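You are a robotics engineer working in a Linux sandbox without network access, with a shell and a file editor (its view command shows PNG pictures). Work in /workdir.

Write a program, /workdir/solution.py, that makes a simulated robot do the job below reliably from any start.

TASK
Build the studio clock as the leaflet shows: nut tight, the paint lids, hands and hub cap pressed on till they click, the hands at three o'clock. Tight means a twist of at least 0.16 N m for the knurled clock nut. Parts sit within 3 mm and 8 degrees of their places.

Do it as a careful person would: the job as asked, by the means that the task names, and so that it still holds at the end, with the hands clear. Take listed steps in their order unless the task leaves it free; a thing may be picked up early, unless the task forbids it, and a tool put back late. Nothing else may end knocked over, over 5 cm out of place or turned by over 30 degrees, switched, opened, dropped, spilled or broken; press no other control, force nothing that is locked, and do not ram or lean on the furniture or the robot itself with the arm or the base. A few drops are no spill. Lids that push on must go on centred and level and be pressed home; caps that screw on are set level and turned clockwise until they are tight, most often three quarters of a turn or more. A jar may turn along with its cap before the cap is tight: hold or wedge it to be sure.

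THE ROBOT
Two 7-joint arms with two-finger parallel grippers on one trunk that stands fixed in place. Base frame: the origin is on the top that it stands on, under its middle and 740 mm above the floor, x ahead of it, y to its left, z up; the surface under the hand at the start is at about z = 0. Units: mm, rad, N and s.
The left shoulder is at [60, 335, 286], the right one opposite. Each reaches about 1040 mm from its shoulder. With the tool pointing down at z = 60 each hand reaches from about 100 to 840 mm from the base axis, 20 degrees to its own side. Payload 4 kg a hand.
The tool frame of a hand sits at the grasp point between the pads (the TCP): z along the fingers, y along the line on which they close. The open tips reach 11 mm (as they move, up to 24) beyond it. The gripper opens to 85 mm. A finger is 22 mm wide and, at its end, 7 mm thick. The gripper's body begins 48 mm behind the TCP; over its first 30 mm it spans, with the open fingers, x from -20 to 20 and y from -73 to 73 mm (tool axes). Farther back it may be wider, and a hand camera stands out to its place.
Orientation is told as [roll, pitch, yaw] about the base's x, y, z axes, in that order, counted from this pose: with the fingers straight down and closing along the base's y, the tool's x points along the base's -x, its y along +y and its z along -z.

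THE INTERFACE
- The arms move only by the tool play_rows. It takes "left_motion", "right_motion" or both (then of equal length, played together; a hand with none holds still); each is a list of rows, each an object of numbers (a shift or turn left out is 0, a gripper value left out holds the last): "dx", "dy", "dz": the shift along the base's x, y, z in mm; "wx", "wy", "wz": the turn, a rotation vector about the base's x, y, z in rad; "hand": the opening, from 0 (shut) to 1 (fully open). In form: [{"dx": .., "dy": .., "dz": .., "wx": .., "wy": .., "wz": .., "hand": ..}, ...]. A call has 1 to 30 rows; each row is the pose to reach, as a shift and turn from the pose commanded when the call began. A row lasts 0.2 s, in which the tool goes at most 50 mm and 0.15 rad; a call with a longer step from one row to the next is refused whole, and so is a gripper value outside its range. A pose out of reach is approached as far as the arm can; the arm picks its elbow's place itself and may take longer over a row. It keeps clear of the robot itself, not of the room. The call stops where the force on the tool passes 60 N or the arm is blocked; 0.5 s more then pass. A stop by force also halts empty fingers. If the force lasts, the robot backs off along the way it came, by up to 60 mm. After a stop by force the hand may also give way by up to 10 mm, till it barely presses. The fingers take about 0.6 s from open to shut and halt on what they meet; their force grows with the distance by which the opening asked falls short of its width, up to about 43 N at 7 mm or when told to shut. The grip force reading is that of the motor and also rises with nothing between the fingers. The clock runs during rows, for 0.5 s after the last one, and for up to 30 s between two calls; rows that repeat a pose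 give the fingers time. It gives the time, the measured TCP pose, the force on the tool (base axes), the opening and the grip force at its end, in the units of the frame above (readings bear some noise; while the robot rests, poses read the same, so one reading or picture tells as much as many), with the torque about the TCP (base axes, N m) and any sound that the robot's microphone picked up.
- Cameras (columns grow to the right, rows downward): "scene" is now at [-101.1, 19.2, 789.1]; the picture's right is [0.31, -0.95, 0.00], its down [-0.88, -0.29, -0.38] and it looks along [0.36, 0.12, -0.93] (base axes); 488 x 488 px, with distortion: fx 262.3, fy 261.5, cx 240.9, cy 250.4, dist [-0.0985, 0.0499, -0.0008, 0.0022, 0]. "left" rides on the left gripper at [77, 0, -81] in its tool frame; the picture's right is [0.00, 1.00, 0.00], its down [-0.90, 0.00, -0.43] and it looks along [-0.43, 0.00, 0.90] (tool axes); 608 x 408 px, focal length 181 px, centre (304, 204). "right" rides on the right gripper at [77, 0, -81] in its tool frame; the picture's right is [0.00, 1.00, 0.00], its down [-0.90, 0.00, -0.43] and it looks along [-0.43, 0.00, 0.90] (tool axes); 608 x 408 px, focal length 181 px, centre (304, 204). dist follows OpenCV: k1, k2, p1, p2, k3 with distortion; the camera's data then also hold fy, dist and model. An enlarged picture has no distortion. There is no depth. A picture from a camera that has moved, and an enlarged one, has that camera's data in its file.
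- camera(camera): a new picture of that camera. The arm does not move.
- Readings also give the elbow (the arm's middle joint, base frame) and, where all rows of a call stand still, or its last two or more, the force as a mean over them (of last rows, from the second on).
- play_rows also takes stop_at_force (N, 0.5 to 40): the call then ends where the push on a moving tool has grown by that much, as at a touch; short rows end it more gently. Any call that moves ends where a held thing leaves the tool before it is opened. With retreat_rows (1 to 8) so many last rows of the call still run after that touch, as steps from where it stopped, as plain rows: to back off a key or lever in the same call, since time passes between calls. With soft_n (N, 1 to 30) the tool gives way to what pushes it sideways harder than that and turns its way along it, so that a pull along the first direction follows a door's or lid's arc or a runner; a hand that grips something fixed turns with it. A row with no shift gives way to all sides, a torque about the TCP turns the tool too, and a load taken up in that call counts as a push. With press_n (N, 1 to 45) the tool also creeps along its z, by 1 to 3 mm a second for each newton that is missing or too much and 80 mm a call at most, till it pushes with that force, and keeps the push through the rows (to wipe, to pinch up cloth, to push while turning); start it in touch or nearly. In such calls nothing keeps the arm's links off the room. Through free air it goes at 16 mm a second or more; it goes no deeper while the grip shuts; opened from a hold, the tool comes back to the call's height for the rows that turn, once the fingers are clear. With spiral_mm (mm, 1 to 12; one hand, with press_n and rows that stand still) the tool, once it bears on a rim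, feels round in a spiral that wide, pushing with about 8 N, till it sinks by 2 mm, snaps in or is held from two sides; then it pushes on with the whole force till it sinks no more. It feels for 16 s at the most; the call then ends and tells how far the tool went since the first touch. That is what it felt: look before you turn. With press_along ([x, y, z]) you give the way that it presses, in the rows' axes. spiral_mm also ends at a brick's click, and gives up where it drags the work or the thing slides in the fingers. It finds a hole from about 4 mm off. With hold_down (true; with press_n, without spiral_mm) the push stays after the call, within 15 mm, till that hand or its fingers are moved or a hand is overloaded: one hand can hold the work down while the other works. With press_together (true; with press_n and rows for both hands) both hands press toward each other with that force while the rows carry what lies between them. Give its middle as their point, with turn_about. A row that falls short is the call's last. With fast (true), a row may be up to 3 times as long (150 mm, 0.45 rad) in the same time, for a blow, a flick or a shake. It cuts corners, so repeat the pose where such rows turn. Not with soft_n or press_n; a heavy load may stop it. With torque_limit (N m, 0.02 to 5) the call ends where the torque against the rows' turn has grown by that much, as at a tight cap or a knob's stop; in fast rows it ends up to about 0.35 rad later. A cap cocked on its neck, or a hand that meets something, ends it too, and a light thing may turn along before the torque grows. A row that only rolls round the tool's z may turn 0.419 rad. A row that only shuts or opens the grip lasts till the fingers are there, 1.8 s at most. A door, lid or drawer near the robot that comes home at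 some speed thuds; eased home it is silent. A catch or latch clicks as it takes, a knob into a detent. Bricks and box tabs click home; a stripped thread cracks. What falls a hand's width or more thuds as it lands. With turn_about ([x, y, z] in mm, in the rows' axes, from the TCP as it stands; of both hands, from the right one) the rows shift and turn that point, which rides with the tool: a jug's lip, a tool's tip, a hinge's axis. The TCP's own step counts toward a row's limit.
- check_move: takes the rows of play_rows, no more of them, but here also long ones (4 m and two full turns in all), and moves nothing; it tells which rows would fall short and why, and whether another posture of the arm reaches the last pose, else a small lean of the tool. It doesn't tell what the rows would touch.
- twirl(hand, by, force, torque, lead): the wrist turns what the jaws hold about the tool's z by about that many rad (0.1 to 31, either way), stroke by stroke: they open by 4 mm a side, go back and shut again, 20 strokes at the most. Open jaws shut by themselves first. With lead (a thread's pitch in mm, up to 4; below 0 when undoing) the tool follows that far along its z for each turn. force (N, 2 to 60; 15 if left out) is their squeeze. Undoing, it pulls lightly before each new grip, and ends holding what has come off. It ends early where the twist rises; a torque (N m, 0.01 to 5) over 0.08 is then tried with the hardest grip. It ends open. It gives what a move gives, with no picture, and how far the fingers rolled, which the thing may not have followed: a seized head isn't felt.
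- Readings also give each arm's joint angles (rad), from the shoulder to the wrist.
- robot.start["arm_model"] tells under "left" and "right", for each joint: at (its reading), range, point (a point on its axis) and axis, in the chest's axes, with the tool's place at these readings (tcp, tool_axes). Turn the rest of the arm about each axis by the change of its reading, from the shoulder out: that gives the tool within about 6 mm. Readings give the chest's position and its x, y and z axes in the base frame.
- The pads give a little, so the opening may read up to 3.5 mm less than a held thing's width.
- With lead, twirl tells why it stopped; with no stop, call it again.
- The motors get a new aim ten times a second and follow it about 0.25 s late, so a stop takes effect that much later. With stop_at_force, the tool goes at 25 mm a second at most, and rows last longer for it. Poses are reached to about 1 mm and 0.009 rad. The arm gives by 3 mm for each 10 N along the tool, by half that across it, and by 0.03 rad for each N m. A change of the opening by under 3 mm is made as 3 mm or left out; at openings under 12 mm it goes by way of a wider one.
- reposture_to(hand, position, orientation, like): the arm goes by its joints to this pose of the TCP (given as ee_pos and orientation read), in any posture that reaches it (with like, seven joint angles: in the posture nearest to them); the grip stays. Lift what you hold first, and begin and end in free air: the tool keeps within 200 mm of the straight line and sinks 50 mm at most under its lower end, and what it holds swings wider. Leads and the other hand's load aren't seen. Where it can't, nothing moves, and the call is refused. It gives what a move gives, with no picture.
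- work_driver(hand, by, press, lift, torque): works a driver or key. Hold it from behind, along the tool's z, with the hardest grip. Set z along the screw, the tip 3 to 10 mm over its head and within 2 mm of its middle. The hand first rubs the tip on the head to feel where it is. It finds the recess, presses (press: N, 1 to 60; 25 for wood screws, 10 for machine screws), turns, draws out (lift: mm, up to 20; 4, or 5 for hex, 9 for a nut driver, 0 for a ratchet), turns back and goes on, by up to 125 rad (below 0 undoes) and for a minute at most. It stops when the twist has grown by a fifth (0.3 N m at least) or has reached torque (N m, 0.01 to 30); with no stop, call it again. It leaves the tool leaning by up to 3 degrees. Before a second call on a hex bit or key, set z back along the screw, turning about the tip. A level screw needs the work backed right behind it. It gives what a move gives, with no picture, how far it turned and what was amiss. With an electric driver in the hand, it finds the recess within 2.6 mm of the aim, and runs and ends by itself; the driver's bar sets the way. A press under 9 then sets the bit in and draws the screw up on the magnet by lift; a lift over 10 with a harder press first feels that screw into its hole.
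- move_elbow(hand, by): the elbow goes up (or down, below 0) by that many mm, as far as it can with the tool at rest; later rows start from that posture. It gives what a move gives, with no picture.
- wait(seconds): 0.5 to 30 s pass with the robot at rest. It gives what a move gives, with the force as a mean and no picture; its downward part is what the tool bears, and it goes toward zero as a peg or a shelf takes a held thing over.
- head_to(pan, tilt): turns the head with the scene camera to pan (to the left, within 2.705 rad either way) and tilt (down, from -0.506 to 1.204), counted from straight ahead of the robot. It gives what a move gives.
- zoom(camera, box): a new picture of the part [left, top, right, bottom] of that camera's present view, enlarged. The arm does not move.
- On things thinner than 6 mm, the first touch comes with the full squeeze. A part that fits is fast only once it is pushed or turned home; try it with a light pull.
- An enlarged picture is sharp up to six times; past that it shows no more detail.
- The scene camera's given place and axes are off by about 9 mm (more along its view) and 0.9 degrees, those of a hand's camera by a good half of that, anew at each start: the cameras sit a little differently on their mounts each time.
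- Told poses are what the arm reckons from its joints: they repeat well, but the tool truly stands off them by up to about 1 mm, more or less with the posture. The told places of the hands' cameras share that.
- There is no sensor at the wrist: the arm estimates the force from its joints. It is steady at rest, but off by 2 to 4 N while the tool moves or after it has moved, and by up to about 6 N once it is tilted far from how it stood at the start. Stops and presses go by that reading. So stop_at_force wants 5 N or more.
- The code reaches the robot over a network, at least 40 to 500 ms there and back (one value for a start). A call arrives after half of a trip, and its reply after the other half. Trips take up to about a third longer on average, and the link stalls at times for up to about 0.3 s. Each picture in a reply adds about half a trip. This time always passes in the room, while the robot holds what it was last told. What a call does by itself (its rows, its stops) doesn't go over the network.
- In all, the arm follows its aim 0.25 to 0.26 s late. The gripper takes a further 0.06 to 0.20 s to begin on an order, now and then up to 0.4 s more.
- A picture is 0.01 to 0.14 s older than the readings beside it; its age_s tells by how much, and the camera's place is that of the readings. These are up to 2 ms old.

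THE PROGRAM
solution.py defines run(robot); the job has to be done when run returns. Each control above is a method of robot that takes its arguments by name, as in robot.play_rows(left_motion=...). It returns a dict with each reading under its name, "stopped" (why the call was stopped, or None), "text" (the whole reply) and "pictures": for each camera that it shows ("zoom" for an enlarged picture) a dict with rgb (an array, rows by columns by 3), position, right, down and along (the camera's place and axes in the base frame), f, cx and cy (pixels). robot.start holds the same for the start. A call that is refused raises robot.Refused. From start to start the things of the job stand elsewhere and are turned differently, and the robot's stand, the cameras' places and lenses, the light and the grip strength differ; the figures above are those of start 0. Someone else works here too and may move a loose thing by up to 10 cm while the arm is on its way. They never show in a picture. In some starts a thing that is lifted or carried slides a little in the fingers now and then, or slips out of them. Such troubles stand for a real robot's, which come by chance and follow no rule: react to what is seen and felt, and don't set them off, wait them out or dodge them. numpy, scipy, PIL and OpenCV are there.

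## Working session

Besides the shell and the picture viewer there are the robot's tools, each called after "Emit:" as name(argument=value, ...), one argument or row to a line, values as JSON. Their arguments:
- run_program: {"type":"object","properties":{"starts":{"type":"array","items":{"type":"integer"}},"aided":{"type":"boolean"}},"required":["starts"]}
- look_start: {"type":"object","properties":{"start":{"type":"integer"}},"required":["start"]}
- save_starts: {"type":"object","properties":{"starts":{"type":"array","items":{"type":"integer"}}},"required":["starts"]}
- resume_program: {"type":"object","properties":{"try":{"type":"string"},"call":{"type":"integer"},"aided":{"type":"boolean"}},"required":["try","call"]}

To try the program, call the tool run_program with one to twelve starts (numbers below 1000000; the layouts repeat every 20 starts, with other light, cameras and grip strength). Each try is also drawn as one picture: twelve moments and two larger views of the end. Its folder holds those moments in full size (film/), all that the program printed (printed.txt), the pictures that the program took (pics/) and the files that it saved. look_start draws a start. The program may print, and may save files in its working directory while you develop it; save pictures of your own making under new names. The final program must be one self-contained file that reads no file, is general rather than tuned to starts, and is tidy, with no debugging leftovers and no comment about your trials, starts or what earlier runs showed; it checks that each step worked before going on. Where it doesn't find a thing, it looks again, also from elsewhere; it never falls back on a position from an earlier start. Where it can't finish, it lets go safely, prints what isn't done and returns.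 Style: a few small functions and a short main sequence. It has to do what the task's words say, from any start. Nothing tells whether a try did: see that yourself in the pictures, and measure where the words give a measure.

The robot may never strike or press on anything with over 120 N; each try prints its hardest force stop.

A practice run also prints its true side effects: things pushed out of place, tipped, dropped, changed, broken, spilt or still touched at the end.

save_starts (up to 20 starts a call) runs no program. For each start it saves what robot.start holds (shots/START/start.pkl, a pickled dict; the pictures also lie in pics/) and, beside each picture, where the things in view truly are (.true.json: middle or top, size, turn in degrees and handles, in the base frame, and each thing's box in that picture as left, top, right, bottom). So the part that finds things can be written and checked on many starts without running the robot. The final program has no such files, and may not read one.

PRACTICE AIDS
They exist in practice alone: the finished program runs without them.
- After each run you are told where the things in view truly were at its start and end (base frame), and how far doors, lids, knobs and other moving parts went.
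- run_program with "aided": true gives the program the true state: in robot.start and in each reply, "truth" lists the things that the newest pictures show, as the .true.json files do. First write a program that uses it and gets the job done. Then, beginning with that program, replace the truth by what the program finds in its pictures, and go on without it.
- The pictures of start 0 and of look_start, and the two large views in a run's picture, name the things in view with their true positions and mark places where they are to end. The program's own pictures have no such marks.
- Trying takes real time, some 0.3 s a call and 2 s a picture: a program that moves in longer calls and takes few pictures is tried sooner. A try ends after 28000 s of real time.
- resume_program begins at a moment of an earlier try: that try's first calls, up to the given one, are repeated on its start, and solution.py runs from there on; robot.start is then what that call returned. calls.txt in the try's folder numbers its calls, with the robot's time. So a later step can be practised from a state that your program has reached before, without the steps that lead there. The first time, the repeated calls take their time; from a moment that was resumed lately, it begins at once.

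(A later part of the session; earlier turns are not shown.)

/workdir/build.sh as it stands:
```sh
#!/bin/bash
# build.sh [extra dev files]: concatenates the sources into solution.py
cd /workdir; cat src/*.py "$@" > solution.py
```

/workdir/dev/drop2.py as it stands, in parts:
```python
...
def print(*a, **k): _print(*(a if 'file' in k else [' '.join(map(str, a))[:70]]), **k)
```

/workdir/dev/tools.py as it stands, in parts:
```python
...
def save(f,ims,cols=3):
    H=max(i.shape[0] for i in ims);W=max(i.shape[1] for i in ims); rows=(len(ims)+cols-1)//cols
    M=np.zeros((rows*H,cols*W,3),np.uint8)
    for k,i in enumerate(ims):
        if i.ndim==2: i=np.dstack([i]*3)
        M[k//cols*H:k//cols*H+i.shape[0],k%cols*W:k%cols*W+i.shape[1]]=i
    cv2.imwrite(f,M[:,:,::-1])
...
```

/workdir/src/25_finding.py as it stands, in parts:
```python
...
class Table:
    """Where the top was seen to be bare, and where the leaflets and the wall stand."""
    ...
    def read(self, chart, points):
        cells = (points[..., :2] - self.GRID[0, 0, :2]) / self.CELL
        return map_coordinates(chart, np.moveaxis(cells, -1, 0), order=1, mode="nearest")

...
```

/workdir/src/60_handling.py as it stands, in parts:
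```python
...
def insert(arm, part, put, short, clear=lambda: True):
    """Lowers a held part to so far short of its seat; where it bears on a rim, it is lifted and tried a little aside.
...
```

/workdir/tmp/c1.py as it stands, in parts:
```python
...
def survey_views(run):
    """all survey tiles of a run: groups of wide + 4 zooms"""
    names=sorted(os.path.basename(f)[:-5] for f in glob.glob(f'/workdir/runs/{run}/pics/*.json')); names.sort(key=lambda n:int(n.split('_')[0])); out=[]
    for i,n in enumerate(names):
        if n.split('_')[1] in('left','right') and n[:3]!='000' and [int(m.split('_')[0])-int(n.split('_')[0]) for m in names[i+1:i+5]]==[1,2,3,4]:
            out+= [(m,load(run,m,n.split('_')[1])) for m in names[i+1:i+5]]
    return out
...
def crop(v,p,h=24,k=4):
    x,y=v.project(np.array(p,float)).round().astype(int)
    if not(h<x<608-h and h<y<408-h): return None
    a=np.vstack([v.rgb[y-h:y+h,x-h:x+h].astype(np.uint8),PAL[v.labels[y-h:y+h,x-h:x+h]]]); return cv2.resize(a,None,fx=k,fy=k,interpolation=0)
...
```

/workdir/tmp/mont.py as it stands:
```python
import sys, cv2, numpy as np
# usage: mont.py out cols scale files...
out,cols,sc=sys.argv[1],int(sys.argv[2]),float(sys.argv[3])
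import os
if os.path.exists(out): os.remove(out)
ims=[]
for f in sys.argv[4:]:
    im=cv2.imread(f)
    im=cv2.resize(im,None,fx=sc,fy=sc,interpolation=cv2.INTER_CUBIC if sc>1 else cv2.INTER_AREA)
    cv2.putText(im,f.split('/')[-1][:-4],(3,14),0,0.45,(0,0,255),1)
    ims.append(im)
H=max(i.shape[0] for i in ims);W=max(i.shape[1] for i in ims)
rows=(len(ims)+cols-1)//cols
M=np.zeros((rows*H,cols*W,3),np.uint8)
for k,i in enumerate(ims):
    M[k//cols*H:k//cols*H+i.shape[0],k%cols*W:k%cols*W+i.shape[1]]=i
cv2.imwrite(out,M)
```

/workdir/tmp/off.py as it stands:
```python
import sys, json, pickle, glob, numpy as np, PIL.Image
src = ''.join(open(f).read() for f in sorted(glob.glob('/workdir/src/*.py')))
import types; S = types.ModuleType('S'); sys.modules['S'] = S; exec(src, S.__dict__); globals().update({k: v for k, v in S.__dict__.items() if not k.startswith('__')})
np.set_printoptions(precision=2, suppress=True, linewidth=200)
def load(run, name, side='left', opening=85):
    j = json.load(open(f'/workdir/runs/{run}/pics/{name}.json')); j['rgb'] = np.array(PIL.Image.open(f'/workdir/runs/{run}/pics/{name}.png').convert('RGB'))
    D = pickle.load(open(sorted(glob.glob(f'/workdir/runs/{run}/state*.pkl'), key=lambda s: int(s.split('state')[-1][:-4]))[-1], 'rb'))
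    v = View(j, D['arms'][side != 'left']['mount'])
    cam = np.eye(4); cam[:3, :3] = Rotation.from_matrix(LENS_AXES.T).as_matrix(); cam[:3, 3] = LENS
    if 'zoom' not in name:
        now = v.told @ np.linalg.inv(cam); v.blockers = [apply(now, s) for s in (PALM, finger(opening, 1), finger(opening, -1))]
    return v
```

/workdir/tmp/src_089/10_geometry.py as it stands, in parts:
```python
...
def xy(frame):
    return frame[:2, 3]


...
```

```bash
cd /workdir && ./build.sh && python3 tmp/lint.py | tail -2 && cp solution.py tmp/clean_090.py && rm -rf tmp/src_090 && cp -r src tmp/src_090 && ./build.sh dev/trace.py && python3 -c "
import solution" && rm -f log.txt; df -h /workdir | tail -1; rm -rf runs/087_*/pics runs/088_start157/pics
```

```text
place_snap unused locals {'bench'}
1999 lines
/dev/vda        252G  8.5G   73G  11% /
```

Emit:
run_program(
  starts=[193,185,189,174,177,161,162,164,166,168,170,171],
)

```text
start 193: the program ran to its end; ended at 1391 s after 778 calls; force stops 0; side effects: none; picture: runs/090_start193/film.png
truly, at the start (base frame, mm): clock back middle [249.0, 640.0, 15.0], turned 121.0 degrees; clock movement middle [561.0, 211.0, 31.0], turned 54.0 degrees; rubber gasket middle [240.0, 440.0, 17.0], turned -90.0 degrees; wooden palette middle [283.0, 969.0, 34.0], turned 17.0 degrees; brass washer middle [290.0, 440.0, 17.0], turned -90.0 degrees; knurled clock nut middle [341.0, 410.0, 13.0], turned -82.0 degrees; orange paint lid middle [164.0, 207.0, 11.0], turned 106.0 degrees; red paint lid middle [254.0, 182.0, 11.0], turned -168.0 degrees; pink paint lid middle [360.0, 357.0, 11.0], turned -96.0 degrees; purple paint lid middle [206.0, 269.0, 11.0], turned 118.0 degrees; blue paint lid middle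 [449.0, 291.0, 11.0], turned 102.0 degrees; teal paint lid middle [193.0, 361.0, 11.0], turned -119.0 degrees; green paint lid middle [408.0, 358.0, 11.0], turned -90.0 degrees; brown paint lid middle [158.0, 311.0, 11.0], turned 24.0 degrees; black paint lid middle [477.0, 344.0, 11.0], turned -78.0 degrees; grey paint lid middle [393.0, 299.0, 11.0], turned -60.0 degrees
truly, at the end (base frame, mm): clock back middle [249.0, 639.0, 15.0], turned 25.0 degrees; wooden palette middle [217.0, 624.0, 26.0], turned 25.0 degrees; brass washer middle [249.0, 638.0, 31.0], turned -67.0 degrees; knurled clock nut middle [249.0, 639.0, 36.0], turned -31.0 degrees; yellow paint lid middle [215.0, 711.0, 36.0], turned -151.0 degrees; red paint lid middle [295.0, 705.0, 36.0], turned 143.0 degrees; pink paint lid middle [322.0, 673.0, 36.0], turned 34.0 degrees; purple paint lid middle [329.0, 632.0, 36.0], turned -37.0 degrees; blue paint lid middle [315.0, 593.0, 36.0], turned 82.0 degrees; teal paint lid middle [283.0, 566.0, 36.0], turned -5.0 degrees; green paint lid middle [242.0, 559.0, 36.0], turned -126.0 degrees; brown paint lid middle [203.0, 573.0, 36.0], turned -130.0 degrees; black paint lid middle [177.0, 605.0, 36.0], turned -98.0 degrees; grey paint lid middle [169.0, 646.0, 36.0], turned -79.0 degrees; short clock hand middle [261.0, 644.0, 48.0], turned 25.0 degrees; long clock hand middle [240.0, 658.0, 56.0], turned 25.0 degrees
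built 20 cpu 158

start 185: the program ran to its end; ended at 1510 s after 802 calls; force stops 0; side effects: none; picture: runs/090_start185/film.png
truly, at the start (base frame, mm): clock back middle [297.0, 248.0, 15.0], turned -64.0 degrees; clock movement middle [496.0, -143.0, 31.0], turned 103.0 degrees; rubber gasket middle [226.0, 38.0, 17.0], turned -87.0 degrees; wooden palette middle [275.0, 524.0, 34.0], turned -7.0 degrees; brass washer middle [275.0, 41.0, 17.0], turned -87.0 degrees; knurled clock nut middle [337.0, 2.0, 13.0], turned -110.0 degrees; yellow paint lid middle [110.0, 11.0, 11.0], turned 61.0 degrees; orange paint lid middle [155.0, -96.0, 11.0], turned -77.0 degrees; red paint lid middle [253.0, -46.0, 11.0], turned 73.0 degrees; pink paint lid middle [368.0, -50.0, 11.0], turned -91.0 degrees; purple paint lid middle [375.0, -201.0, 11.0], turned 38.0 degrees; blue paint lid middle [370.0, -151.0, 11.0], turned 2.0 degrees; teal paint lid middle [303.0, -50.0, 11.0], turned -99.0 degrees; green paint lid middle [414.0, -52.0, 11.0], turned -93.0 degrees; brown paint lid middle [282.0, -178.0, 11.0], turned 65.0 degrees; black paint lid middle [485.0, -78.0, 11.0], turned -96.0 degrees
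truly, at the end (base frame, mm): clock back middle [298.0, 247.0, 15.0], turned 16.0 degrees; wooden palette middle [263.0, 237.0, 26.0], turned 16.0 degrees; brass washer middle [298.0, 246.0, 31.0], turned -137.0 degrees; knurled clock nut middle [297.0, 247.0, 36.0], turned -109.0 degrees; yellow paint lid middle [276.0, 324.0, 36.0], turned 17.0 degrees; orange paint lid middle [317.0, 324.0, 36.0], turned -136.0 degrees; red paint lid middle [353.0, 304.0, 36.0], turned 74.0 degrees; pink paint lid middle [374.0, 269.0, 36.0], turned -30.0 degrees; purple paint lid middle [375.0, 227.0, 36.0], turned -5.0 degrees; blue paint lid middle [355.0, 191.0, 36.0], turned 33.0 degrees; teal paint lid middle [319.0, 170.0, 36.0], turned -83.0 degrees; green paint lid middle [278.0, 169.0, 36.0], turned -122.0 degrees; brown paint lid middle [242.0, 189.0, 36.0], turned 52.0 degrees; black paint lid middle [221.0, 225.0, 36.0], turned -95.0 degrees; grey paint lid middle [220.0, 266.0, 36.0], turned -173.0 degrees; white paint lid middle [240.0, 302.0, 36.0], turned 37.0 degrees
built 20 cpu 198

start 189: the program ran to its end; ended at 1849 s after 926 calls; force stops 0; side effects: none; picture: runs/090_start189/film.png
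truly, at the start (base frame, mm): clock back middle [324.0, 220.0, 15.0], turned 158.0 degrees; clock movement middle [432.0, -325.0, 31.0], turned 74.0 degrees; rubber gasket middle [229.0, 17.0, 17.0], turned -89.0 degrees; wooden palette middle [317.0, 504.0, 34.0], turned -1.0 degrees; brass washer middle [279.0, 18.0, 17.0], turned -89.0 degrees; knurled clock nut middle [326.0, 19.0, 13.0], turned -89.0 degrees; yellow paint lid middle [178.0, 55.0, 11.0], turned -107.0 degrees; orange paint lid middle [195.0, -222.0, 11.0], turned -99.0 degrees; red paint lid middle [366.0, -220.0, 11.0], turned -63.0 degrees; pink paint lid middle [354.0, -79.0, 11.0], turned -80.0 degrees; purple paint lid middle [314.0, -252.0, 11.0], turned -113.0 degrees; blue paint lid middle [462.0, -67.0, 11.0], turned -92.0 degrees; teal paint lid middle [207.0, -96.0, 11.0], turned -94.0 degrees; green paint lid middle [411.0, -93.0, 11.0], turned -70.0 degrees; brown paint lid middle [146.0, -102.0, 11.0], turned 41.0 degrees; black paint lid middle [373.0, -136.0, 11.0], turned -81.0 degrees
truly, at the end (base frame, mm): clock back middle [325.0, 220.0, 15.0], turned 4.0 degrees; wooden palette middle [289.0, 217.0, 26.0], turned 5.0 degrees; brass washer middle [325.0, 220.0, 31.0], turned -131.0 degrees; knurled clock nut middle [326.0, 220.0, 36.0], turned -167.0 degrees; yellow paint lid middle [319.0, 299.0, 36.0], turned -26.0 degrees; orange paint lid middle [360.0, 292.0, 36.0], turned -94.0 degrees; red paint lid middle [391.0, 265.0, 36.0], turned -60.0 degrees; pink paint lid middle [405.0, 226.0, 36.0], turned -32.0 degrees; purple paint lid middle [398.0, 185.0, 36.0], turned 177.0 degrees; blue paint lid middle [371.0, 154.0, 36.0], turned -57.0 degrees; teal paint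 lid middle [332.0, 140.0, 36.0], turned -88.0 degrees; green paint lid middle [291.0, 147.0, 36.0], turned -96.0 degrees; brown paint lid middle [259.0, 174.0, 36.0], turned 45.0 degrees; black paint lid middle [246.0, 213.0, 36.0], turned -77.0 degrees; grey paint lid middle [253.0, 254.0, 36.0], turned 157.0 degrees; white paint lid middle [280.0, 286.0, 36.0], turned -38.0 degrees
#374 red lid is not where it was
#789 hub cap has slipped in fingers
built 20 cpu 257

start 174: the program ran to its end; ended at 821 s after 330 calls; force stops 0; side effects: none; picture: runs/090_start174/film.png
truly, at the start (base frame, mm): clock back middle [333.0, 261.0, 15.0], turned -33.0 degrees; clock movement middle [554.0, -65.0, 31.0], turned 72.0 degrees; rubber gasket middle [216.0, 52.0, 17.0], turned -92.0 degrees; wooden palette middle [389.0, 578.0, 34.0], turned -6.0 degrees; brass washer middle [266.0, 50.0, 17.0], turned -92.0 degrees; knurled clock nut middle [317.0, 61.0, 13.0], turned 143.0 degrees; yellow paint lid middle [136.0, 0.0, 11.0], turned 25.0 degrees; orange paint lid middle [265.0, -260.0, 11.0], turned -22.0 degrees; red paint lid middle [275.0, -204.0, 11.0], turned 101.0 degrees; pink paint lid middle [253.0, -47.0, 11.0], turned -105.0 degrees; purple paint lid middle [325.0, -152.0, 11.0], turned -85.0 degrees; blue paint lid middle [409.0, -82.0, 11.0], turned -86.0 degrees; teal paint lid middle [319.0, -37.0, 11.0], turned -86.0 degrees; green paint lid middle [459.0, -32.0, 11.0], turned -108.0 degrees; brown paint lid middle [153.0, -68.0, 11.0], turned 39.0 degrees; black paint lid middle [359.0, -104.0, 11.0], turned -27.0 degrees
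truly, at the end (base frame, mm): clock back middle [333.0, 261.0, 15.0], turned -33.0 degrees; clock movement middle [335.0, 265.0, 35.0], turned -33.0 degrees; rubber gasket middle [205.0, 107.0, 12.0], turned 25.0 degrees; wooden palette middle [389.0, 578.0, 34.0], turned -6.0 degrees; brass washer middle [266.0, 50.0, 17.0], turned -92.0 degrees; knurled clock nut middle [316.0, 61.0, 13.0], turned 143.0 degrees; yellow paint lid middle [136.0, 0.0, 11.0], turned 25.0 degrees; orange paint lid middle [265.0, -260.0, 11.0], turned -22.0 degrees; red paint lid middle [275.0, -204.0, 11.0], turned 101.0 degrees; pink paint lid middle [253.0, -47.0, 11.0], turned -105.0 degrees; purple paint lid middle [325.0, -152.0, 11.0], turned -85.0 degrees; blue paint lid middle [409.0, -82.0, 11.0], turned -86.0 degrees; teal paint lid middle [319.0, -37.0, 11.0], turned -86.0 degrees; green paint lid middle [459.0, -32.0, 11.0], turned -108.0 degrees; brown paint lid middle [153.0, -68.0, 11.0], turned 39.0 degrees; black paint lid middle [359.0, -104.0, 11.0], turned -27.0 degrees
#101 right arm  row 12 (right hand): held thing left tool; comman
#146 gasket is not where it was
#179 gasket is nowhere to be seen
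#210 gasket is nowhere to be seen
#241 gasket is nowhere to be seen
#284 right arm was stopped: fell short
#297 right arm was stopped: fell short
#310 right arm was stopped: fell short
#324 right arm was stopped: fell short
Stopped: the right arm was stopped: fell short. Not fitted: gasket, palette, washer, nut, pink lid, red lid, orange lid, yellow lid, green lid, teal lid, blue lid, purple lid, white lid, grey lid, black lid, brown lid, hour hand, minute hand, hub cap
built 1 cpu 188

start 177: the program ran to its end; ended at 1595 s after 873 calls; force stops 0; side effects: none; picture: runs/090_start177/film.png
truly, at the start (base frame, mm): clock back middle [359.0, 284.0, 15.0], turned -109.0 degrees; clock movement middle [497.0, -110.0, 31.0], turned 34.0 degrees; rubber gasket middle [214.0, 65.0, 17.0], turned -87.0 degrees; wooden palette middle [293.0, 563.0, 34.0], turned 1.0 degrees; brass washer middle [264.0, 68.0, 17.0], turned -87.0 degrees; knurled clock nut middle [321.0, 83.0, 13.0], turned -28.0 degrees; yellow paint lid middle [223.0, -30.0, 11.0], turned -103.0 degrees; orange paint lid middle [162.0, -129.0, 11.0], turned 114.0 degrees; red paint lid middle [355.0, -180.0, 11.0], turned 17.0 degrees; pink paint lid middle [353.0, -26.0, 11.0], turned -89.0 degrees; purple paint lid middle [323.0, -257.0, 11.0], turned 27.0 degrees; blue paint lid middle [340.0, -89.0, 11.0], turned -94.0 degrees; teal paint lid middle [310.0, -21.0, 11.0], turned -93.0 degrees; green paint lid middle [395.0, -42.0, 11.0], turned -72.0 degrees; brown paint lid middle [94.0, 61.0, 11.0], turned 21.0 degrees; black paint lid middle [420.0, -100.0, 11.0], turned -116.0 degrees
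truly, at the end (base frame, mm): wooden palette middle [337.0, 314.0, 26.0], turned -54.0 degrees; brass washer middle [357.0, 285.0, 31.0], turned -130.0 degrees; knurled clock nut middle [358.0, 285.0, 36.0], turned -72.0 degrees; yellow paint lid middle [423.0, 332.0, 36.0], turned -68.0 degrees; orange paint lid middle [437.0, 293.0, 36.0], turned 29.0 degrees; red paint lid middle [431.0, 252.0, 36.0], turned 70.0 degrees; pink paint lid middle [405.0, 220.0, 36.0], turned -64.0 degrees; purple paint lid middle [366.0, 205.0, 36.0], turned -27.0 degrees; blue paint lid middle [325.0, 212.0, 36.0], turned -76.0 degrees; teal paint lid middle [293.0, 238.0, 36.0], turned -147.0 degrees; green paint lid middle [278.0, 277.0, 36.0], turned -9.0 degrees; brown paint lid middle [285.0, 318.0, 36.0], turned -153.0 degrees; black paint lid middle [311.0, 350.0, 36.0], turned -111.0 degrees; grey paint lid middle [350.0, 364.0, 36.0], turned 78.0 degrees; white paint lid middle [391.0, 358.0, 36.0], turned 62.0 degrees; short clock hand middle [366.0, 274.0, 48.0], turned -54.0 degrees
#670 right arm was stopped: fell short
built 20 cpu 186

start 161: the program ran to its end; ended at 1542 s after 812 calls; force stops 0; side effects: none; picture: runs/090_start161/film.png
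truly, at the start (base frame, mm): clock back middle [228.0, 162.0, 15.0], turned -10.0 degrees; clock movement middle [531.0, -337.0, 31.0], turned 68.0 degrees; rubber gasket middle [228.0, -40.0, 17.0], turned -93.0 degrees; wooden palette middle [316.0, 457.0, 34.0], turned 12.0 degrees; brass washer middle [278.0, -42.0, 17.0], turned -93.0 degrees; knurled clock nut middle [327.0, -18.0, 13.0], turned -137.0 degrees; yellow paint lid middle [133.0, -38.0, 11.0], turned -134.0 degrees; orange paint lid middle [125.0, -282.0, 11.0], turned -86.0 degrees; red paint lid middle [328.0, -272.0, 11.0], turned -77.0 degrees; pink paint lid middle [364.0, -131.0, 11.0], turned -86.0 degrees; purple paint lid middle [275.0, -359.0, 11.0], turned -26.0 degrees; blue paint lid middle [325.0, -200.0, 11.0], turned 141.0 degrees; teal paint lid middle [248.0, -131.0, 11.0], turned -104.0 degrees; green paint lid middle [478.0, -155.0, 11.0], turned -84.0 degrees; brown paint lid middle [186.0, -275.0, 11.0], turned 160.0 degrees; black paint lid middle [371.0, -226.0, 11.0], turned -95.0 degrees
truly, at the end (base frame, mm): clock back middle [230.0, 159.0, 15.0], turned -3.0 degrees; wooden palette middle [194.0, 161.0, 26.0], turned -3.0 degrees; brass washer middle [230.0, 159.0, 31.0], turned -170.0 degrees; knurled clock nut middle [230.0, 159.0, 36.0], turned -160.0 degrees; yellow paint lid middle [234.0, 239.0, 36.0], turned 5.0 degrees; orange paint lid middle [273.0, 226.0, 36.0], turned -164.0 degrees; red paint lid middle [301.0, 195.0, 36.0], turned -79.0 degrees; pink paint lid middle [310.0, 155.0, 36.0], turned -44.0 degrees; purple paint lid middle [297.0, 115.0, 36.0], turned -74.0 degrees; blue paint lid middle [266.0, 88.0, 36.0], turned 78.0 degrees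; teal paint lid middle [226.0, 79.0, 36.0], turned -106.0 degrees; green paint lid middle [186.0, 92.0, 36.0], turned -117.0 degrees; brown paint lid middle [158.0, 122.0, 36.0], turned 83.0 degrees; black paint lid middle [150.0, 163.0, 36.0], turned -82.0 degrees; grey paint lid middle [163.0, 202.0, 36.0], turned -85.0 degrees; white paint lid middle [193.0, 230.0, 36.0], turned 36.0 degrees
#71 right arm  row 10 (right hand): held thing left tool; comman
built 20 cpu 219

start 162: the program ran to its end; ended at 1386 s after 781 calls; force stops 0; side effects: none; picture: runs/090_start162/film.png
truly, at the start (base frame, mm): clock back middle [290.0, 256.0, 15.0], turned 140.0 degrees; clock movement middle [569.0, -76.0, 31.0], turned -99.0 degrees; rubber gasket middle [240.0, 40.0, 17.0], turned -90.0 degrees; wooden palette middle [259.0, 558.0, 34.0], turned -12.0 degrees; brass washer middle [290.0, 40.0, 17.0], turned -90.0 degrees; knurled clock nut middle [337.0, 40.0, 13.0], turned -90.0 degrees; yellow paint lid middle [220.0, -52.0, 11.0], turned -110.0 degrees; orange paint lid middle [181.0, -171.0, 11.0], turned 54.0 degrees; red paint lid middle [229.0, -106.0, 11.0], turned -160.0 degrees; pink paint lid middle [367.0, -51.0, 11.0], turned -89.0 degrees; purple paint lid middle [259.0, -177.0, 11.0], turned 125.0 degrees; blue paint lid middle [356.0, -132.0, 11.0], turned -94.0 degrees; teal paint lid middle [269.0, -39.0, 11.0], turned 31.0 degrees; green paint lid middle [462.0, -66.0, 11.0], turned -91.0 degrees; brown paint lid middle [113.0, -41.0, 11.0], turned -38.0 degrees; black paint lid middle [400.0, -124.0, 11.0], turned -54.0 degrees
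truly, at the end (base frame, mm): wooden palette middle [263.0, 232.0, 26.0], turned 40.0 degrees; brass washer middle [291.0, 255.0, 31.0], turned -140.0 degrees; knurled clock nut middle [291.0, 255.0, 36.0], turned 175.0 degrees; yellow paint lid middle [239.0, 316.0, 36.0], turned -129.0 degrees; orange paint lid middle [276.0, 334.0, 36.0], turned 67.0 degrees; red paint lid middle [317.0, 331.0, 36.0], turned -151.0 degrees; pink paint lid middle [351.0, 307.0, 36.0], turned -19.0 degrees; purple paint lid middle [369.0, 270.0, 36.0], turned 75.0 degrees; blue paint lid middle [366.0, 229.0, 36.0], turned -69.0 degrees; teal paint lid middle [342.0, 194.0, 36.0], turned 74.0 degrees; green paint lid middle [305.0, 177.0, 36.0], turned -66.0 degrees; brown paint lid middle [263.0, 180.0, 36.0], turned 92.0 degrees; black paint lid middle [229.0, 204.0, 36.0], turned -30.0 degrees; grey paint lid middle [212.0, 241.0, 36.0], turned 69.0 degrees; white paint lid middle [215.0, 282.0, 36.0], turned -98.0 degrees; short clock hand middle [301.0, 263.0, 48.0], turned 40.0 degrees
#466 teal lid is not where it was
built 20 cpu 182

start 164: the program ran to its end; ended at 1645 s after 802 calls; force stops 0; side effects: none; picture: runs/090_start164/film.png
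truly, at the start (base frame, mm): clock back middle [293.0, 301.0, 15.0], turned 169.0 degrees; clock movement middle [497.0, -18.0, 31.0], turned 139.0 degrees; rubber gasket middle [129.0, 105.0, 17.0], turned -92.0 degrees; wooden palette middle [306.0, 604.0, 34.0], turned -2.0 degrees; brass washer middle [179.0, 103.0, 17.0], turned -92.0 degrees; knurled clock nut middle [223.0, 127.0, 13.0], turned 125.0 degrees; yellow paint lid middle [151.0, 19.0, 11.0], turned -108.0 degrees; orange paint lid middle [155.0, -166.0, 11.0], turned 116.0 degrees; red paint lid middle [401.0, -175.0, 11.0], turned -166.0 degrees; pink paint lid middle [353.0, 19.0, 11.0], turned -74.0 degrees; purple paint lid middle [268.0, -96.0, 11.0], turned -80.0 degrees; blue paint lid middle [458.0, 58.0, 11.0], turned -94.0 degrees; teal paint lid middle [249.0, -6.0, 11.0], turned -80.0 degrees; green paint lid middle [399.0, 19.0, 11.0], turned -68.0 degrees; brown paint lid middle [296.0, 9.0, 11.0], turned -176.0 degrees; black paint lid middle [396.0, -89.0, 11.0], turned 119.0 degrees
truly, at the end (base frame, mm): clock back middle [292.0, 303.0, 15.0], turned -116.0 degrees; wooden palette middle [307.0, 336.0, 26.0], turned -116.0 degrees; brass washer middle [291.0, 303.0, 31.0], turned 167.0 degrees; knurled clock nut middle [292.0, 303.0, 36.0], turned 74.0 degrees; yellow paint lid middle [364.0, 268.0, 36.0], turned -90.0 degrees; orange paint lid middle [337.0, 237.0, 36.0], turned -179.0 degrees; red paint lid middle [298.0, 223.0, 36.0], turned -133.0 degrees; pink paint lid middle [257.0, 231.0, 36.0], turned -69.0 degrees; purple paint lid middle [226.0, 258.0, 36.0], turned -76.0 degrees; blue paint lid middle [212.0, 297.0, 36.0], turned -90.0 degrees; teal paint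 lid middle [220.0, 338.0, 36.0], turned -46.0 degrees; green paint lid middle [247.0, 369.0, 36.0], turned -20.0 degrees; brown paint lid middle [286.0, 383.0, 36.0], turned -172.0 degrees; black paint lid middle [327.0, 375.0, 36.0], turned 137.0 degrees; grey paint lid middle [358.0, 348.0, 36.0], turned -152.0 degrees; white paint lid middle [372.0, 309.0, 36.0], turned -64.0 degrees
#439 yellow lid is not where it was
built 20 cpu 180

start 166: the program ran to its end; ended at 1666 s after 809 calls; force stops 0; side effects: none; picture: runs/090_start166/film.png
truly, at the start (base frame, mm): clock back middle [241.0, 215.0, 15.0], turned -169.0 degrees; clock movement middle [629.0, -180.0, 31.0], turned -173.0 degrees; rubber gasket middle [171.0, 6.0, 17.0], turned -94.0 degrees; wooden palette middle [245.0, 517.0, 34.0], turned 1.0 degrees; brass washer middle [221.0, 2.0, 17.0], turned -94.0 degrees; knurled clock nut middle [210.0, 46.0, 13.0], turned -35.0 degrees; yellow paint lid middle [119.0, -18.0, 11.0], turned 101.0 degrees; orange paint lid middle [202.0, -282.0, 11.0], turned 112.0 degrees; red paint lid middle [247.0, -116.0, 11.0], turned -101.0 degrees; pink paint lid middle [356.0, -96.0, 11.0], turned -97.0 degrees; purple paint lid middle [193.0, -234.0, 11.0], turned -146.0 degrees; blue paint lid middle [360.0, -182.0, 11.0], turned 165.0 degrees; teal paint lid middle [309.0, -85.0, 11.0], turned -89.0 degrees; green paint lid middle [474.0, -101.0, 11.0], turned -67.0 degrees; brown paint lid middle [125.0, -121.0, 11.0], turned -125.0 degrees; black paint lid middle [418.0, -199.0, 11.0], turned 172.0 degrees
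truly, at the end (base frame, mm): clock back middle [272.0, 258.0, 15.0], turned -143.0 degrees; wooden palette middle [301.0, 280.0, 26.0], turned -143.0 degrees; brass washer middle [272.0, 258.0, 31.0], turned 5.0 degrees; knurled clock nut middle [272.0, 258.0, 36.0], turned -51.0 degrees; yellow paint lid middle [321.0, 194.0, 36.0], turned 63.0 degrees; orange paint lid middle [282.0, 178.0, 36.0], turned 165.0 degrees; red paint lid middle [241.0, 184.0, 36.0], turned -123.0 degrees; pink paint lid middle [208.0, 209.0, 36.0], turned -90.0 degrees; purple paint lid middle [193.0, 248.0, 36.0], turned 131.0 degrees; blue paint lid middle [198.0, 289.0, 36.0], turned 142.0 degrees; teal paint lid middle [224.0, 321.0, 36.0], turned -141.0 degrees; green paint lid middle [262.0, 337.0, 36.0], turned -15.0 degrees; brown paint lid middle [303.0, 332.0, 36.0], turned -12.0 degrees; black paint lid middle [336.0, 306.0, 36.0], turned 179.0 degrees; grey paint lid middle [351.0, 268.0, 36.0], turned -80.0 degrees; white paint lid middle [346.0, 227.0, 36.0], turned -127.0 degrees
built 20 cpu 191

start 168: the program ran to its end; ended at 1617 s after 787 calls; force stops 0; side effects: none; picture: runs/090_start168/film.png
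truly, at the start (base frame, mm): clock back middle [243.0, 162.0, 15.0], turned 27.0 degrees; clock movement middle [430.0, -307.0, 31.0], turned -45.0 degrees; rubber gasket middle [200.0, -55.0, 17.0], turned -90.0 degrees; wooden palette middle [319.0, 474.0, 34.0], turned -14.0 degrees; brass washer middle [250.0, -56.0, 17.0], turned -90.0 degrees; knurled clock nut middle [249.0, -95.0, 13.0], turned 59.0 degrees; yellow paint lid middle [187.0, -143.0, 11.0], turned -101.0 degrees; orange paint lid middle [70.0, -208.0, 11.0], turned -90.0 degrees; red paint lid middle [356.0, -283.0, 11.0], turned -83.0 degrees; pink paint lid middle [361.0, -154.0, 11.0], turned -101.0 degrees; purple paint lid middle [260.0, -233.0, 11.0], turned -95.0 degrees; blue paint lid middle [470.0, -184.0, 11.0], turned -65.0 degrees; teal paint lid middle [318.0, -142.0, 11.0], turned -98.0 degrees; green paint lid middle [420.0, -136.0, 11.0], turned -89.0 degrees; brown paint lid middle [204.0, -231.0, 11.0], turned 167.0 degrees; black paint lid middle [383.0, -230.0, 11.0], turned -80.0 degrees
truly, at the end (base frame, mm): clock back middle [245.0, 160.0, 15.0], turned 22.0 degrees; wooden palette middle [212.0, 146.0, 26.0], turned 22.0 degrees; brass washer middle [246.0, 160.0, 31.0], turned -159.0 degrees; knurled clock nut middle [245.0, 160.0, 36.0], turned 28.0 degrees; yellow paint lid middle [215.0, 234.0, 36.0], turned -168.0 degrees; orange paint lid middle [256.0, 239.0, 36.0], turned 97.0 degrees; red paint lid middle [294.0, 223.0, 36.0], turned -76.0 degrees; pink paint lid middle [319.0, 190.0, 36.0], turned -64.0 degrees; purple paint lid middle [324.0, 149.0, 36.0], turned -43.0 degrees; blue paint lid middle [308.0, 111.0, 36.0], turned -28.0 degrees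; teal paint lid middle [275.0, 86.0, 36.0], turned -166.0 degrees; green paint lid middle [234.0, 81.0, 36.0], turned -67.0 degrees; brown paint lid middle [196.0, 97.0, 36.0], turned -171.0 degrees; black paint lid middle [171.0, 130.0, 36.0], turned -133.0 degrees; grey paint lid middle [166.0, 171.0, 36.0], turned -37.0 degrees; white paint lid middle [182.0, 209.0, 36.0], turned 125.0 degrees
built 20 cpu 167

start 170: the program ran to its end; ended at 1676 s after 811 calls; force stops 0; side effects: none; picture: runs/090_start170/film.png
truly, at the start (base frame, mm): clock back middle [266.0, 307.0, 15.0], turned -82.0 degrees; clock movement middle [501.0, -125.0, 31.0], turned -172.0 degrees; rubber gasket middle [158.0, 125.0, 17.0], turned -90.0 degrees; wooden palette middle [286.0, 552.0, 34.0], turned 3.0 degrees; knurled clock nut middle [255.0, 124.0, 13.0], turned -90.0 degrees; yellow paint lid middle [102.0, 16.0, 11.0], turned 134.0 degrees; orange paint lid middle [122.0, -165.0, 11.0], turned 11.0 degrees; red paint lid middle [322.0, -182.0, 11.0], turned 153.0 degrees; pink paint lid middle [465.0, 94.0, 11.0], turned 120.0 degrees; purple paint lid middle [181.0, -129.0, 11.0], turned -34.0 degrees; blue paint lid middle [477.0, -38.0, 11.0], turned -103.0 degrees; teal paint lid middle [240.0, 14.0, 11.0], turned -89.0 degrees; green paint lid middle [343.0, -18.0, 11.0], turned -111.0 degrees; brown paint lid middle [166.0, -42.0, 11.0], turned 54.0 degrees; black paint lid middle [391.0, 19.0, 11.0], turned -121.0 degrees; grey paint lid middle [428.0, -139.0, 11.0], turned -112.0 degrees
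truly, at the end (base frame, mm): clock back middle [264.0, 309.0, 15.0], turned -166.0 degrees; clock movement middle [265.0, 303.0, 35.0], turned -166.0 degrees; wooden palette middle [298.0, 317.0, 26.0], turned -166.0 degrees; brass washer middle [263.0, 309.0, 31.0], turned 163.0 degrees; knurled clock nut middle [263.0, 308.0, 36.0], turned -100.0 degrees; yellow paint lid middle [283.0, 231.0, 36.0], turned -152.0 degrees; orange paint lid middle [241.0, 231.0, 36.0], turned 38.0 degrees; red paint lid middle [206.0, 253.0, 36.0], turned -114.0 degrees; pink paint lid middle [186.0, 289.0, 36.0], turned 45.0 degrees; purple paint lid middle [187.0, 331.0, 36.0], turned 147.0 degrees; blue paint lid middle [208.0, 366.0, 36.0], turned -89.0 degrees; teal paint lid middle [244.0, 386.0, 36.0], turned -89.0 degrees; green paint lid middle [286.0, 385.0, 36.0], turned -65.0 degrees; brown paint lid middle [321.0, 364.0, 36.0], turned 114.0 degrees; black paint lid middle [341.0, 328.0, 36.0], turned -106.0 degrees; grey paint lid middle [340.0, 286.0, 36.0], turned -98.0 degrees
built 20 cpu 178

start 171: the program ran to its end; ended at 1424 s after 778 calls; force stops 0; side effects: none; picture: runs/090_start171/film.png
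truly, at the start (base frame, mm): clock back middle [300.0, 218.0, 15.0], turned 170.0 degrees; clock movement middle [575.0, -75.0, 31.0], turned 148.0 degrees; rubber gasket middle [240.0, 40.0, 17.0], turned -90.0 degrees; wooden palette middle [252.0, 501.0, 34.0], turned 1.0 degrees; brass washer middle [290.0, 40.0, 17.0], turned -90.0 degrees; knurled clock nut middle [337.0, 8.0, 13.0], turned -114.0 degrees; yellow paint lid middle [115.0, 15.0, 11.0], turned 127.0 degrees; orange paint lid middle [267.0, -95.0, 11.0], turned -48.0 degrees; red paint lid middle [466.0, -106.0, 11.0], turned 123.0 degrees; pink paint lid middle [346.0, -52.0, 11.0], turned -86.0 degrees; purple paint lid middle [335.0, -200.0, 11.0], turned -116.0 degrees; blue paint lid middle [278.0, -153.0, 11.0], turned 89.0 degrees; teal paint lid middle [175.0, -34.0, 11.0], turned -120.0 degrees; green paint lid middle [462.0, -49.0, 11.0], turned 87.0 degrees; brown paint lid middle [192.0, -82.0, 11.0], turned -116.0 degrees; black paint lid middle [417.0, -130.0, 11.0], turned -100.0 degrees
truly, at the end (base frame, mm): clock back middle [300.0, 217.0, 15.0], turned -144.0 degrees; wooden palette middle [329.0, 238.0, 26.0], turned -144.0 degrees; brass washer middle [300.0, 217.0, 31.0], turned 35.0 degrees; knurled clock nut middle [300.0, 216.0, 36.0], turned -138.0 degrees; yellow paint lid middle [347.0, 152.0, 36.0], turned -167.0 degrees; orange paint lid middle [308.0, 137.0, 36.0], turned 3.0 degrees; red paint lid middle [268.0, 144.0, 36.0], turned 129.0 degrees; pink paint lid middle [235.0, 170.0, 36.0], turned -50.0 degrees; purple paint lid middle [221.0, 209.0, 36.0], turned -109.0 degrees; blue paint lid middle [227.0, 249.0, 36.0], turned 65.0 degrees; teal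 paint lid middle [253.0, 282.0, 36.0], turned -158.0 degrees; green paint lid middle [292.0, 296.0, 36.0], turned 108.0 degrees; brown paint lid middle [333.0, 290.0, 36.0], turned -125.0 degrees; black paint lid middle [365.0, 264.0, 36.0], turned -94.0 degrees; grey paint lid middle [380.0, 225.0, 36.0], turned -159.0 degrees; white paint lid middle [373.0, 184.0, 36.0], turned -45.0 degrees
built 20 cpu 167
```

```bash
cd /workdir; R=runs/090_start174; awk '/mount gasket/{f=1} f' $R/log.txt | sed 's/survey [a-z].*\(gasket 0[^]]*]\).*/SV \1/' | grep -v "swing\|seek_clock\|survey\|sight_clock\|stance_over\|sits\|offset\|find_clock" | cut -c1-170 | head -44; grep -B3 -A1 "TROUBLE" runs/090_start177/log.txt | cut -c1-170; grep -B8 -A3 "TROUBLE the hub" runs/090_start189/log.txt | cut -c1-150; ls $R/film
```

```text
 mount gasket #82 t243
  bring gasket #82 t243
   choose 0.7 right [216.06 52.22 11.5 -3.18 0.1 0. ] [333.02 261.47 15.64 -1.63 0.1 0. ] final True 
   refind True 0.99 [215.34 52.18 16. -2.37 0. ]
   choose 0.1 right [215.34 52.18 11.5 -3.18 0.  0. ] [333. 261.03 15.64 -1.63 0.  0. ] final True 
   take gasket #88 t252
    lower 0.1 [215.1 51.93 43.6 -3.18 0.  0. ] F[-0.1 -1.1 2.1] o41.3 
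    loc measure v19 s0.60 [216.34 52.24 15.2 -2.37 0. ] d [ 1. 0.06 -0.8 ] 0.0
    crossing [215.35 52.28 13.59]
    lower 0.3 [216.2 52.33 10.5 -3.18 0.  0. ] F[ 1.9 -0.2 2. ] o41.3 
    grip 19 -> [216.3 52.43 10.8 -3.18 0.  0. ] F[ 1. -0.5 8.7] o17.8 
    grip 19 -> [215.9 52.33 10.4 -3.19 0.  0. ] F[ 0.8 -0.2 0.5] o21.3 
    grip 19 -> [215.9 52.33 10.4 -3.19 0.  0. ] F[ 0.8 -0.1 0.5] o21.3 
   hover right gasket #99 t274
    move stopped in row [271.68 150.71 89.7 -2.44 0.  0. ] F[-2.2 0.3 0. ] o19.2 heard: thud | stopped in row 12 (right hand): the held thing left the tool q[ 0.95 0.74 -
    !! TROUBLE the right arm was stopped: stopped in row 12 (right hand): the held thing left the tool; the commanded pose is now the measured one
  recover gasket #101 t278
  look_for gasket #105 t287
   SV gasket 0.21[566. 169.]
  bring gasket #134 t354
   choose 9.1 right [566.48 169.06 12.02 -0.04 -0.32 0. ] [333.66 260.09 15.64 -0.58 -0.32 0. ] final True 
   refind False 0.21 [565.81 169.08 16.52 -2.37 0. ]
   refind False 0.21 [565.81 169.08 16.52 -2.37 0. ]
   !! TROUBLE the gasket is not where it was
  recover gasket #146 t383
  look_for gasket #150 t396
   !! TROUBLE the gasket is nowhere to be seen
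  recover gasket #179 t461
  look_for gasket #181 t474
   !! TROUBLE the gasket is nowhere to be seen
  recover gasket #210 t540
  look_for gasket #212 t553
   !! TROUBLE the gasket is nowhere to be seen
  recover gasket #241 t617
  look_for gasket #243 t631
   SV gasket 0.21[590. 167.]
  bring gasket #272 t695
   choose 12.2 right [590.86 166.48 12.91 -0.04 -0.32 0. ] [333.92 259.95 15.6 -0.58 -0.32 0. ] final True 
   refind False 0.21 [590.18 166.51 17.41 -2.37 0. ]
   move fell short [578.58 150.77 93.87 -2.14 0.  0. ] F[-6.8 0.2 6.9] o85.8  q[ 0.67 1.23 -0.51 0.4 0.49 1.55 0.15]
   move fell short [578.87 150.93 93.72 -2.14 0.01 0. ] F[-10.2 -0.7 9.9] o86.1  q[ 0.66 1.23 -0.51 0.42 0.49 1.54 0.14]
   move fell short [530.28 98.86 86.08 -2.13 0.  0. ] F[0.7 1.4 2.5] o84.7  q[ 0.52 1.02 -0.54 0.96 0.46 1.27 0.03]
   !! TROUBLE the right arm was stopped: fell short
  recover gasket #284 t725
    grip 0 -> [93.28 60.46 8.86 -2.1 -0.32 0. ] F[-0.9 -1.6 1.8] o23.8 
   hover right brown lid #668 t1237
    move fell short [197.05 197.09 89.84 -0.53 -0.33 0. ] F[-1.3 -0.8 -0.3] o23.8 right hand out of reach, approached as far as the arm can: row 19 (row 19: the arm would
    !! TROUBLE the right arm was stopped: fell short
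  recover brown lid #670 t1243
    loc measure v201 s0.81 [469.97 -13.45 7.12 0.  0. ] d [-0.38 -0.36 2.37] 0.0
    crossing [470.21 -13.33 7.09]
    lower -0.5 [470.33 -13.62 8.32 -1.04 -0.01 0. ] F[3.8 0.8 1. ] o26.4 
    grip 0 -> [470.43 -13.62 8.52 -1.04 -0.01 0. ] F[3.7 0.7 1.3] o13.1 
    grip 0 -> [470.33 -13.62 8.52 -1.04 -0.01 0. ] F[3.6 0.8 1.3] o13.1 
   hover right hub cap #787 t1498
    loc check_hold v202 s0.20 [322.67 220.98 76.29 -40.28 0.11] d [-3.58 1.7 0. ] 0.0
    held v203 s0.12 [ 0. -1.01 4.57] [0. 0. 0.]
    !! TROUBLE the hub cap has slipped in the fingers
  recover hub cap #789 t1502
   set_down right hub cap #789 t1502
    lower -0.1 [470.4 -13.38 8.65 -1.04 -0.01 0. ] F[ 2.9 0.2 -0.2] o10.1 
00_0s.png
01_30s.png
02_66s.png
03_94s.png
04_126s.png
05_200s.png
06_266s.png
07_334s.png
08_419s.png
09_534s.png
10_698s.png
11_821s.png
```

```bash
cd /workdir && cat > tmp/g1.py <<'E'
import sys; sys.path.insert(0,'/workdir/tmp')
from c1 import *
ims=[]
for n,v in survey_views('090_start174')[12:24]:
    c=crop(v,(205,107,10),30,4)
    if c is not None: ims.append(c[:240])
PIL.Image.fromarray(np.hstack(ims[:4])).save('/workdir/tmp/m.png')
E
python3 tmp/g1.py; R=runs/090_start189; python3 tmp/mont.py tmp/m2.png 3 0.6 $R/v201.jpg $R/v202.jpg $R/v204.jpg; grep -A22 "TROUBLE the hub" $R/log.txt | cut -c1-120 | tail -18; grep -h "gasket" -A14 runs/0[5-9]*/log.txt | grep "left the tool" | grep -v TROUBLE | cut -c1-150
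```

```text
   find_clock  #793 t1512
    swing right [ 212.19 -726.46]
    swing left [418.43 181.28]
     loc seek_clock v204 s0.84 [326.62 218.87 -0.09 4.57 0. ] d [ 0.62 -0.33 -0.28] 0.1
     loc seek_clock v205 s0.84 [326.53 218.96 -0.32 4.54 0. ] d [-1.82 5.34 -0.32] 4.5
    seek_clock True [326.62 218.87 -0.09 4.57 0. ]
  bring hub cap #797 t1525
    swing left [380. 335.]
   choose 0.0 left [470.24 -13.12 9.7 1.83 0.  0. ] [326.95 218.87 62.11 2.44 0.  0. ] final True 
   refind True 0.82 [466.95 -8.89 7.54 -0.11 0. ]
   choose 0.0 left [466.95 -8.89 9.24 2.09 0.  0. ] [326.95 218.87 62.11 2.44 0.  0. ] final True 
   take hub cap #804 t1537
    lower 0.2 [467.28 -8.66 41.48 2.09 -0.  0. ] F[-2. -3.4 2.1] o26.0 
    loc measure v206 s0.30 [468.23 -6.62 7.85 -0.11 0. ] d [1.28 2.26 0.32] 0.0
    crossing [467.9 -8.45 10.4 ]
    tumbled v207 v208 0.69 [465.35 -9.78 17.26] axis [ 0.61 0.3 -0.74]
    choose_righting 17.4 left [467.51 -8.71 6.98 0.46 0.4 0. ] [ 236.49 -105.  -2.53 0.  -1.  0. ]
    lower 0.8 [467.39 -8.99 7.81 0.45 0.4 0. ] F[-1.4 -2. 5.9] o26.0 
    grip 22 -> [216.2 51.7 11.5 -3.17 0. ] F[0.1 0.1 1.5] o25.2 stopped in row 1 (right hand): the held thing left the tool
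    move stopped in row [216.1 51.95 90.2 -3.17 0. ] F[ 0.5 1.1 -0.6] o23.7 stopped in row 3 (right hand): the held thing left the tool q[ 1.05 0.51 -
    move stopped in row [131.85 52.69 71.28 -3.1 -0. ] F[0.9 3.3 1.3] o21.8 stopped in row 2 (right hand): the held thing left the tool q[ 1.19 0.51 -
    move stopped in row [239.1 439.04 81.41 3.13 -0.2 ] F[ 0.9 0.1 -1.1] o21.3 stopped in row 2 (left hand): the held thing left the tool q[-0.67 0.31
    move stopped in row [199.8 -55.55 71.4 -0.02 0. ] F[ 0.7 -1.3 0.1] o21.7 stopped in row 2 (right hand): the held thing left the tool q[ 0.34 0.64 
    move stopped in row [227.75 17.2 88.28 -3.11 0. ] F[-0.4 2.1 -0.3] o21.3 stopped in row 3 (right hand): the held thing left the tool q[ 0.92 0.47 
   press 14 None [265.64 306.08 22.65 -1.4 0.01] F[ 0.5 0.7 -0.6] o22.1 stopped in row 5 (right hand): the held thing left the tool
   press 1.5 None [252.32 447.13 29.51 1.68 0.18] F[-1.9 -2.4 1.5] o22.0 stopped in row 2 (left hand): the held thing left the tool
    move stopped in row [240.77 40.38 89.87 3.15 0. ] F[ 0.1 -3. -1.8] o24.4 stopped in row 3 (left hand): the held thing left the tool q[ 0.71 0.41 -
   press 1.5 None [186.42 148.22 22.82 -1.59 0. ] F[-1.2 -3. 0.9] o14.0 stopped in row 3 (right hand): the held thing left the tool
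   press 1.5 None [298.08 246.42 22.41 -1.64 -0.01] F[ 1. -0.4 0.2] o13.7 stopped in row 3 (right hand): the held thing left the tool
   press 14 None [242.53 163.66 22.72 -1.62 0.01] F[-0.1 -1.1 -0.9] o22.2 stopped in row 5 (right hand): the held thing left the tool
   press 1.5 None [242.53 163.66 22.52 -1.62 0.01] F[-0.2 -1.2 -1.5] o22.2 stopped in row 1 (right hand): the held thing left the tool
    move stopped in row [ 422.59 -243.27 90.9 -1.29 0. ] F[ 0.3 1.5 -0.6] o0.0 stopped in row 5 (right hand): the held thing left the tool q[-0.28 0.5
   press 1.5 None [248.56 638.72 22.35 3.67 -0.01] F[-1.8 -0.4 0.6] o13.7 stopped in row 3 (left hand): the held thing left the tool
    move stopped in row [271.68 150.71 89.7 -2.44 0.  0. ] F[-2.2 0.3 0. ] o19.2 heard: thud | stopped in row 12 (right hand): the held thing left the
```

View /workdir/tmp/m.png

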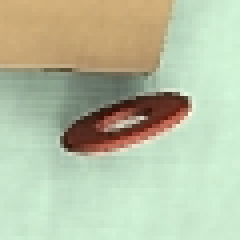

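View /workdir/tmp/m2.png

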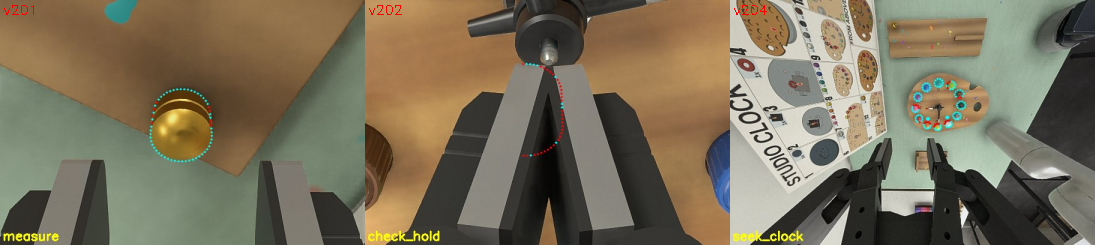

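```bash
cd /workdir && cat > tmp/t9.py <<'E'
import sys,re; sys.path.insert(0,'/workdir/tmp')
from off import *
rows=[]
for d in sorted(glob.glob('/workdir/runs/0[789]*')):
    F=sorted(glob.glob(d+'/state*.pkl'),key=lambda s:int(s.split('state')[-1][:-4]))
    if not F: continue
    D=pickle.load(open(F[0],'rb')); T=Table.__new__(Table); T.__dict__.update(D['table'])
    for n,(s,f,v) in D['seen'].items(): rows.append((round(float(T.read(T.from_tall,f[None,:3,3])[0])),d[-12:],n,round(s,2),xy(f).round().tolist()))
    if '090_start174' in d: print(T.read(T.from_tall,np.array([[566,169,0],[590,167,0.]])))
for r in sorted(rows)[:14]: print(r)
print(sorted((r[3],r[2]) for r in rows)[:8])
E
python3 tmp/t9.py
```

```text
[-46. -70.]
(13, '089_start165', 'hub cap', np.float64(0.46), [515.0, 68.0])
(13, '090_start185', 'hub cap', np.float64(0.46), [515.0, 68.0])
(13, 's/071_start5', 'hub cap', np.float64(0.49), [515.0, 68.0])
(14, '077_start125', 'hub cap', np.float64(0.47), [514.0, 72.0])
(22, 's/074_start5', 'hub cap', np.float64(0.53), [514.0, 68.0])
(44, '077_start143', 'hub cap', np.float64(0.68), [465.0, 98.0])
(44, '088_start163', 'hub cap', np.float64(0.68), [463.0, 100.0])
(46, '090_start162', 'hub cap', np.float64(0.6), [482.0, 97.0])
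(46, 's/071_start3', 'hub cap', np.float64(0.68), [463.0, 97.0])
(54, 's/071_start7', 'pink lid', np.float64(0.77), [485.0, 36.0])
(55, '089_start169', 'hub cap', np.float64(0.58), [473.0, -14.0])
(56, '077_start149', 'hub cap', np.float64(0.6), [472.0, -16.0])
(56, '087_start127', 'pink lid', np.float64(0.85), [487.0, 37.0])
(56, '088_start169', 'hub cap', np.float64(0.6), [472.0, -14.0])
[(np.float64(0.28), 'yellow lid'), (np.float64(0.31), 'yellow lid'), (np.float64(0.31), 'yellow lid'), (np.float64(0.32), 'yellow lid'), (np.float64(0.32), 'yellow lid'), (np.float64(0.32), 'yellow lid'), (np.float64(0.32), 'yellow lid'), (np.float64(0.32), 'yellow lid')]
```

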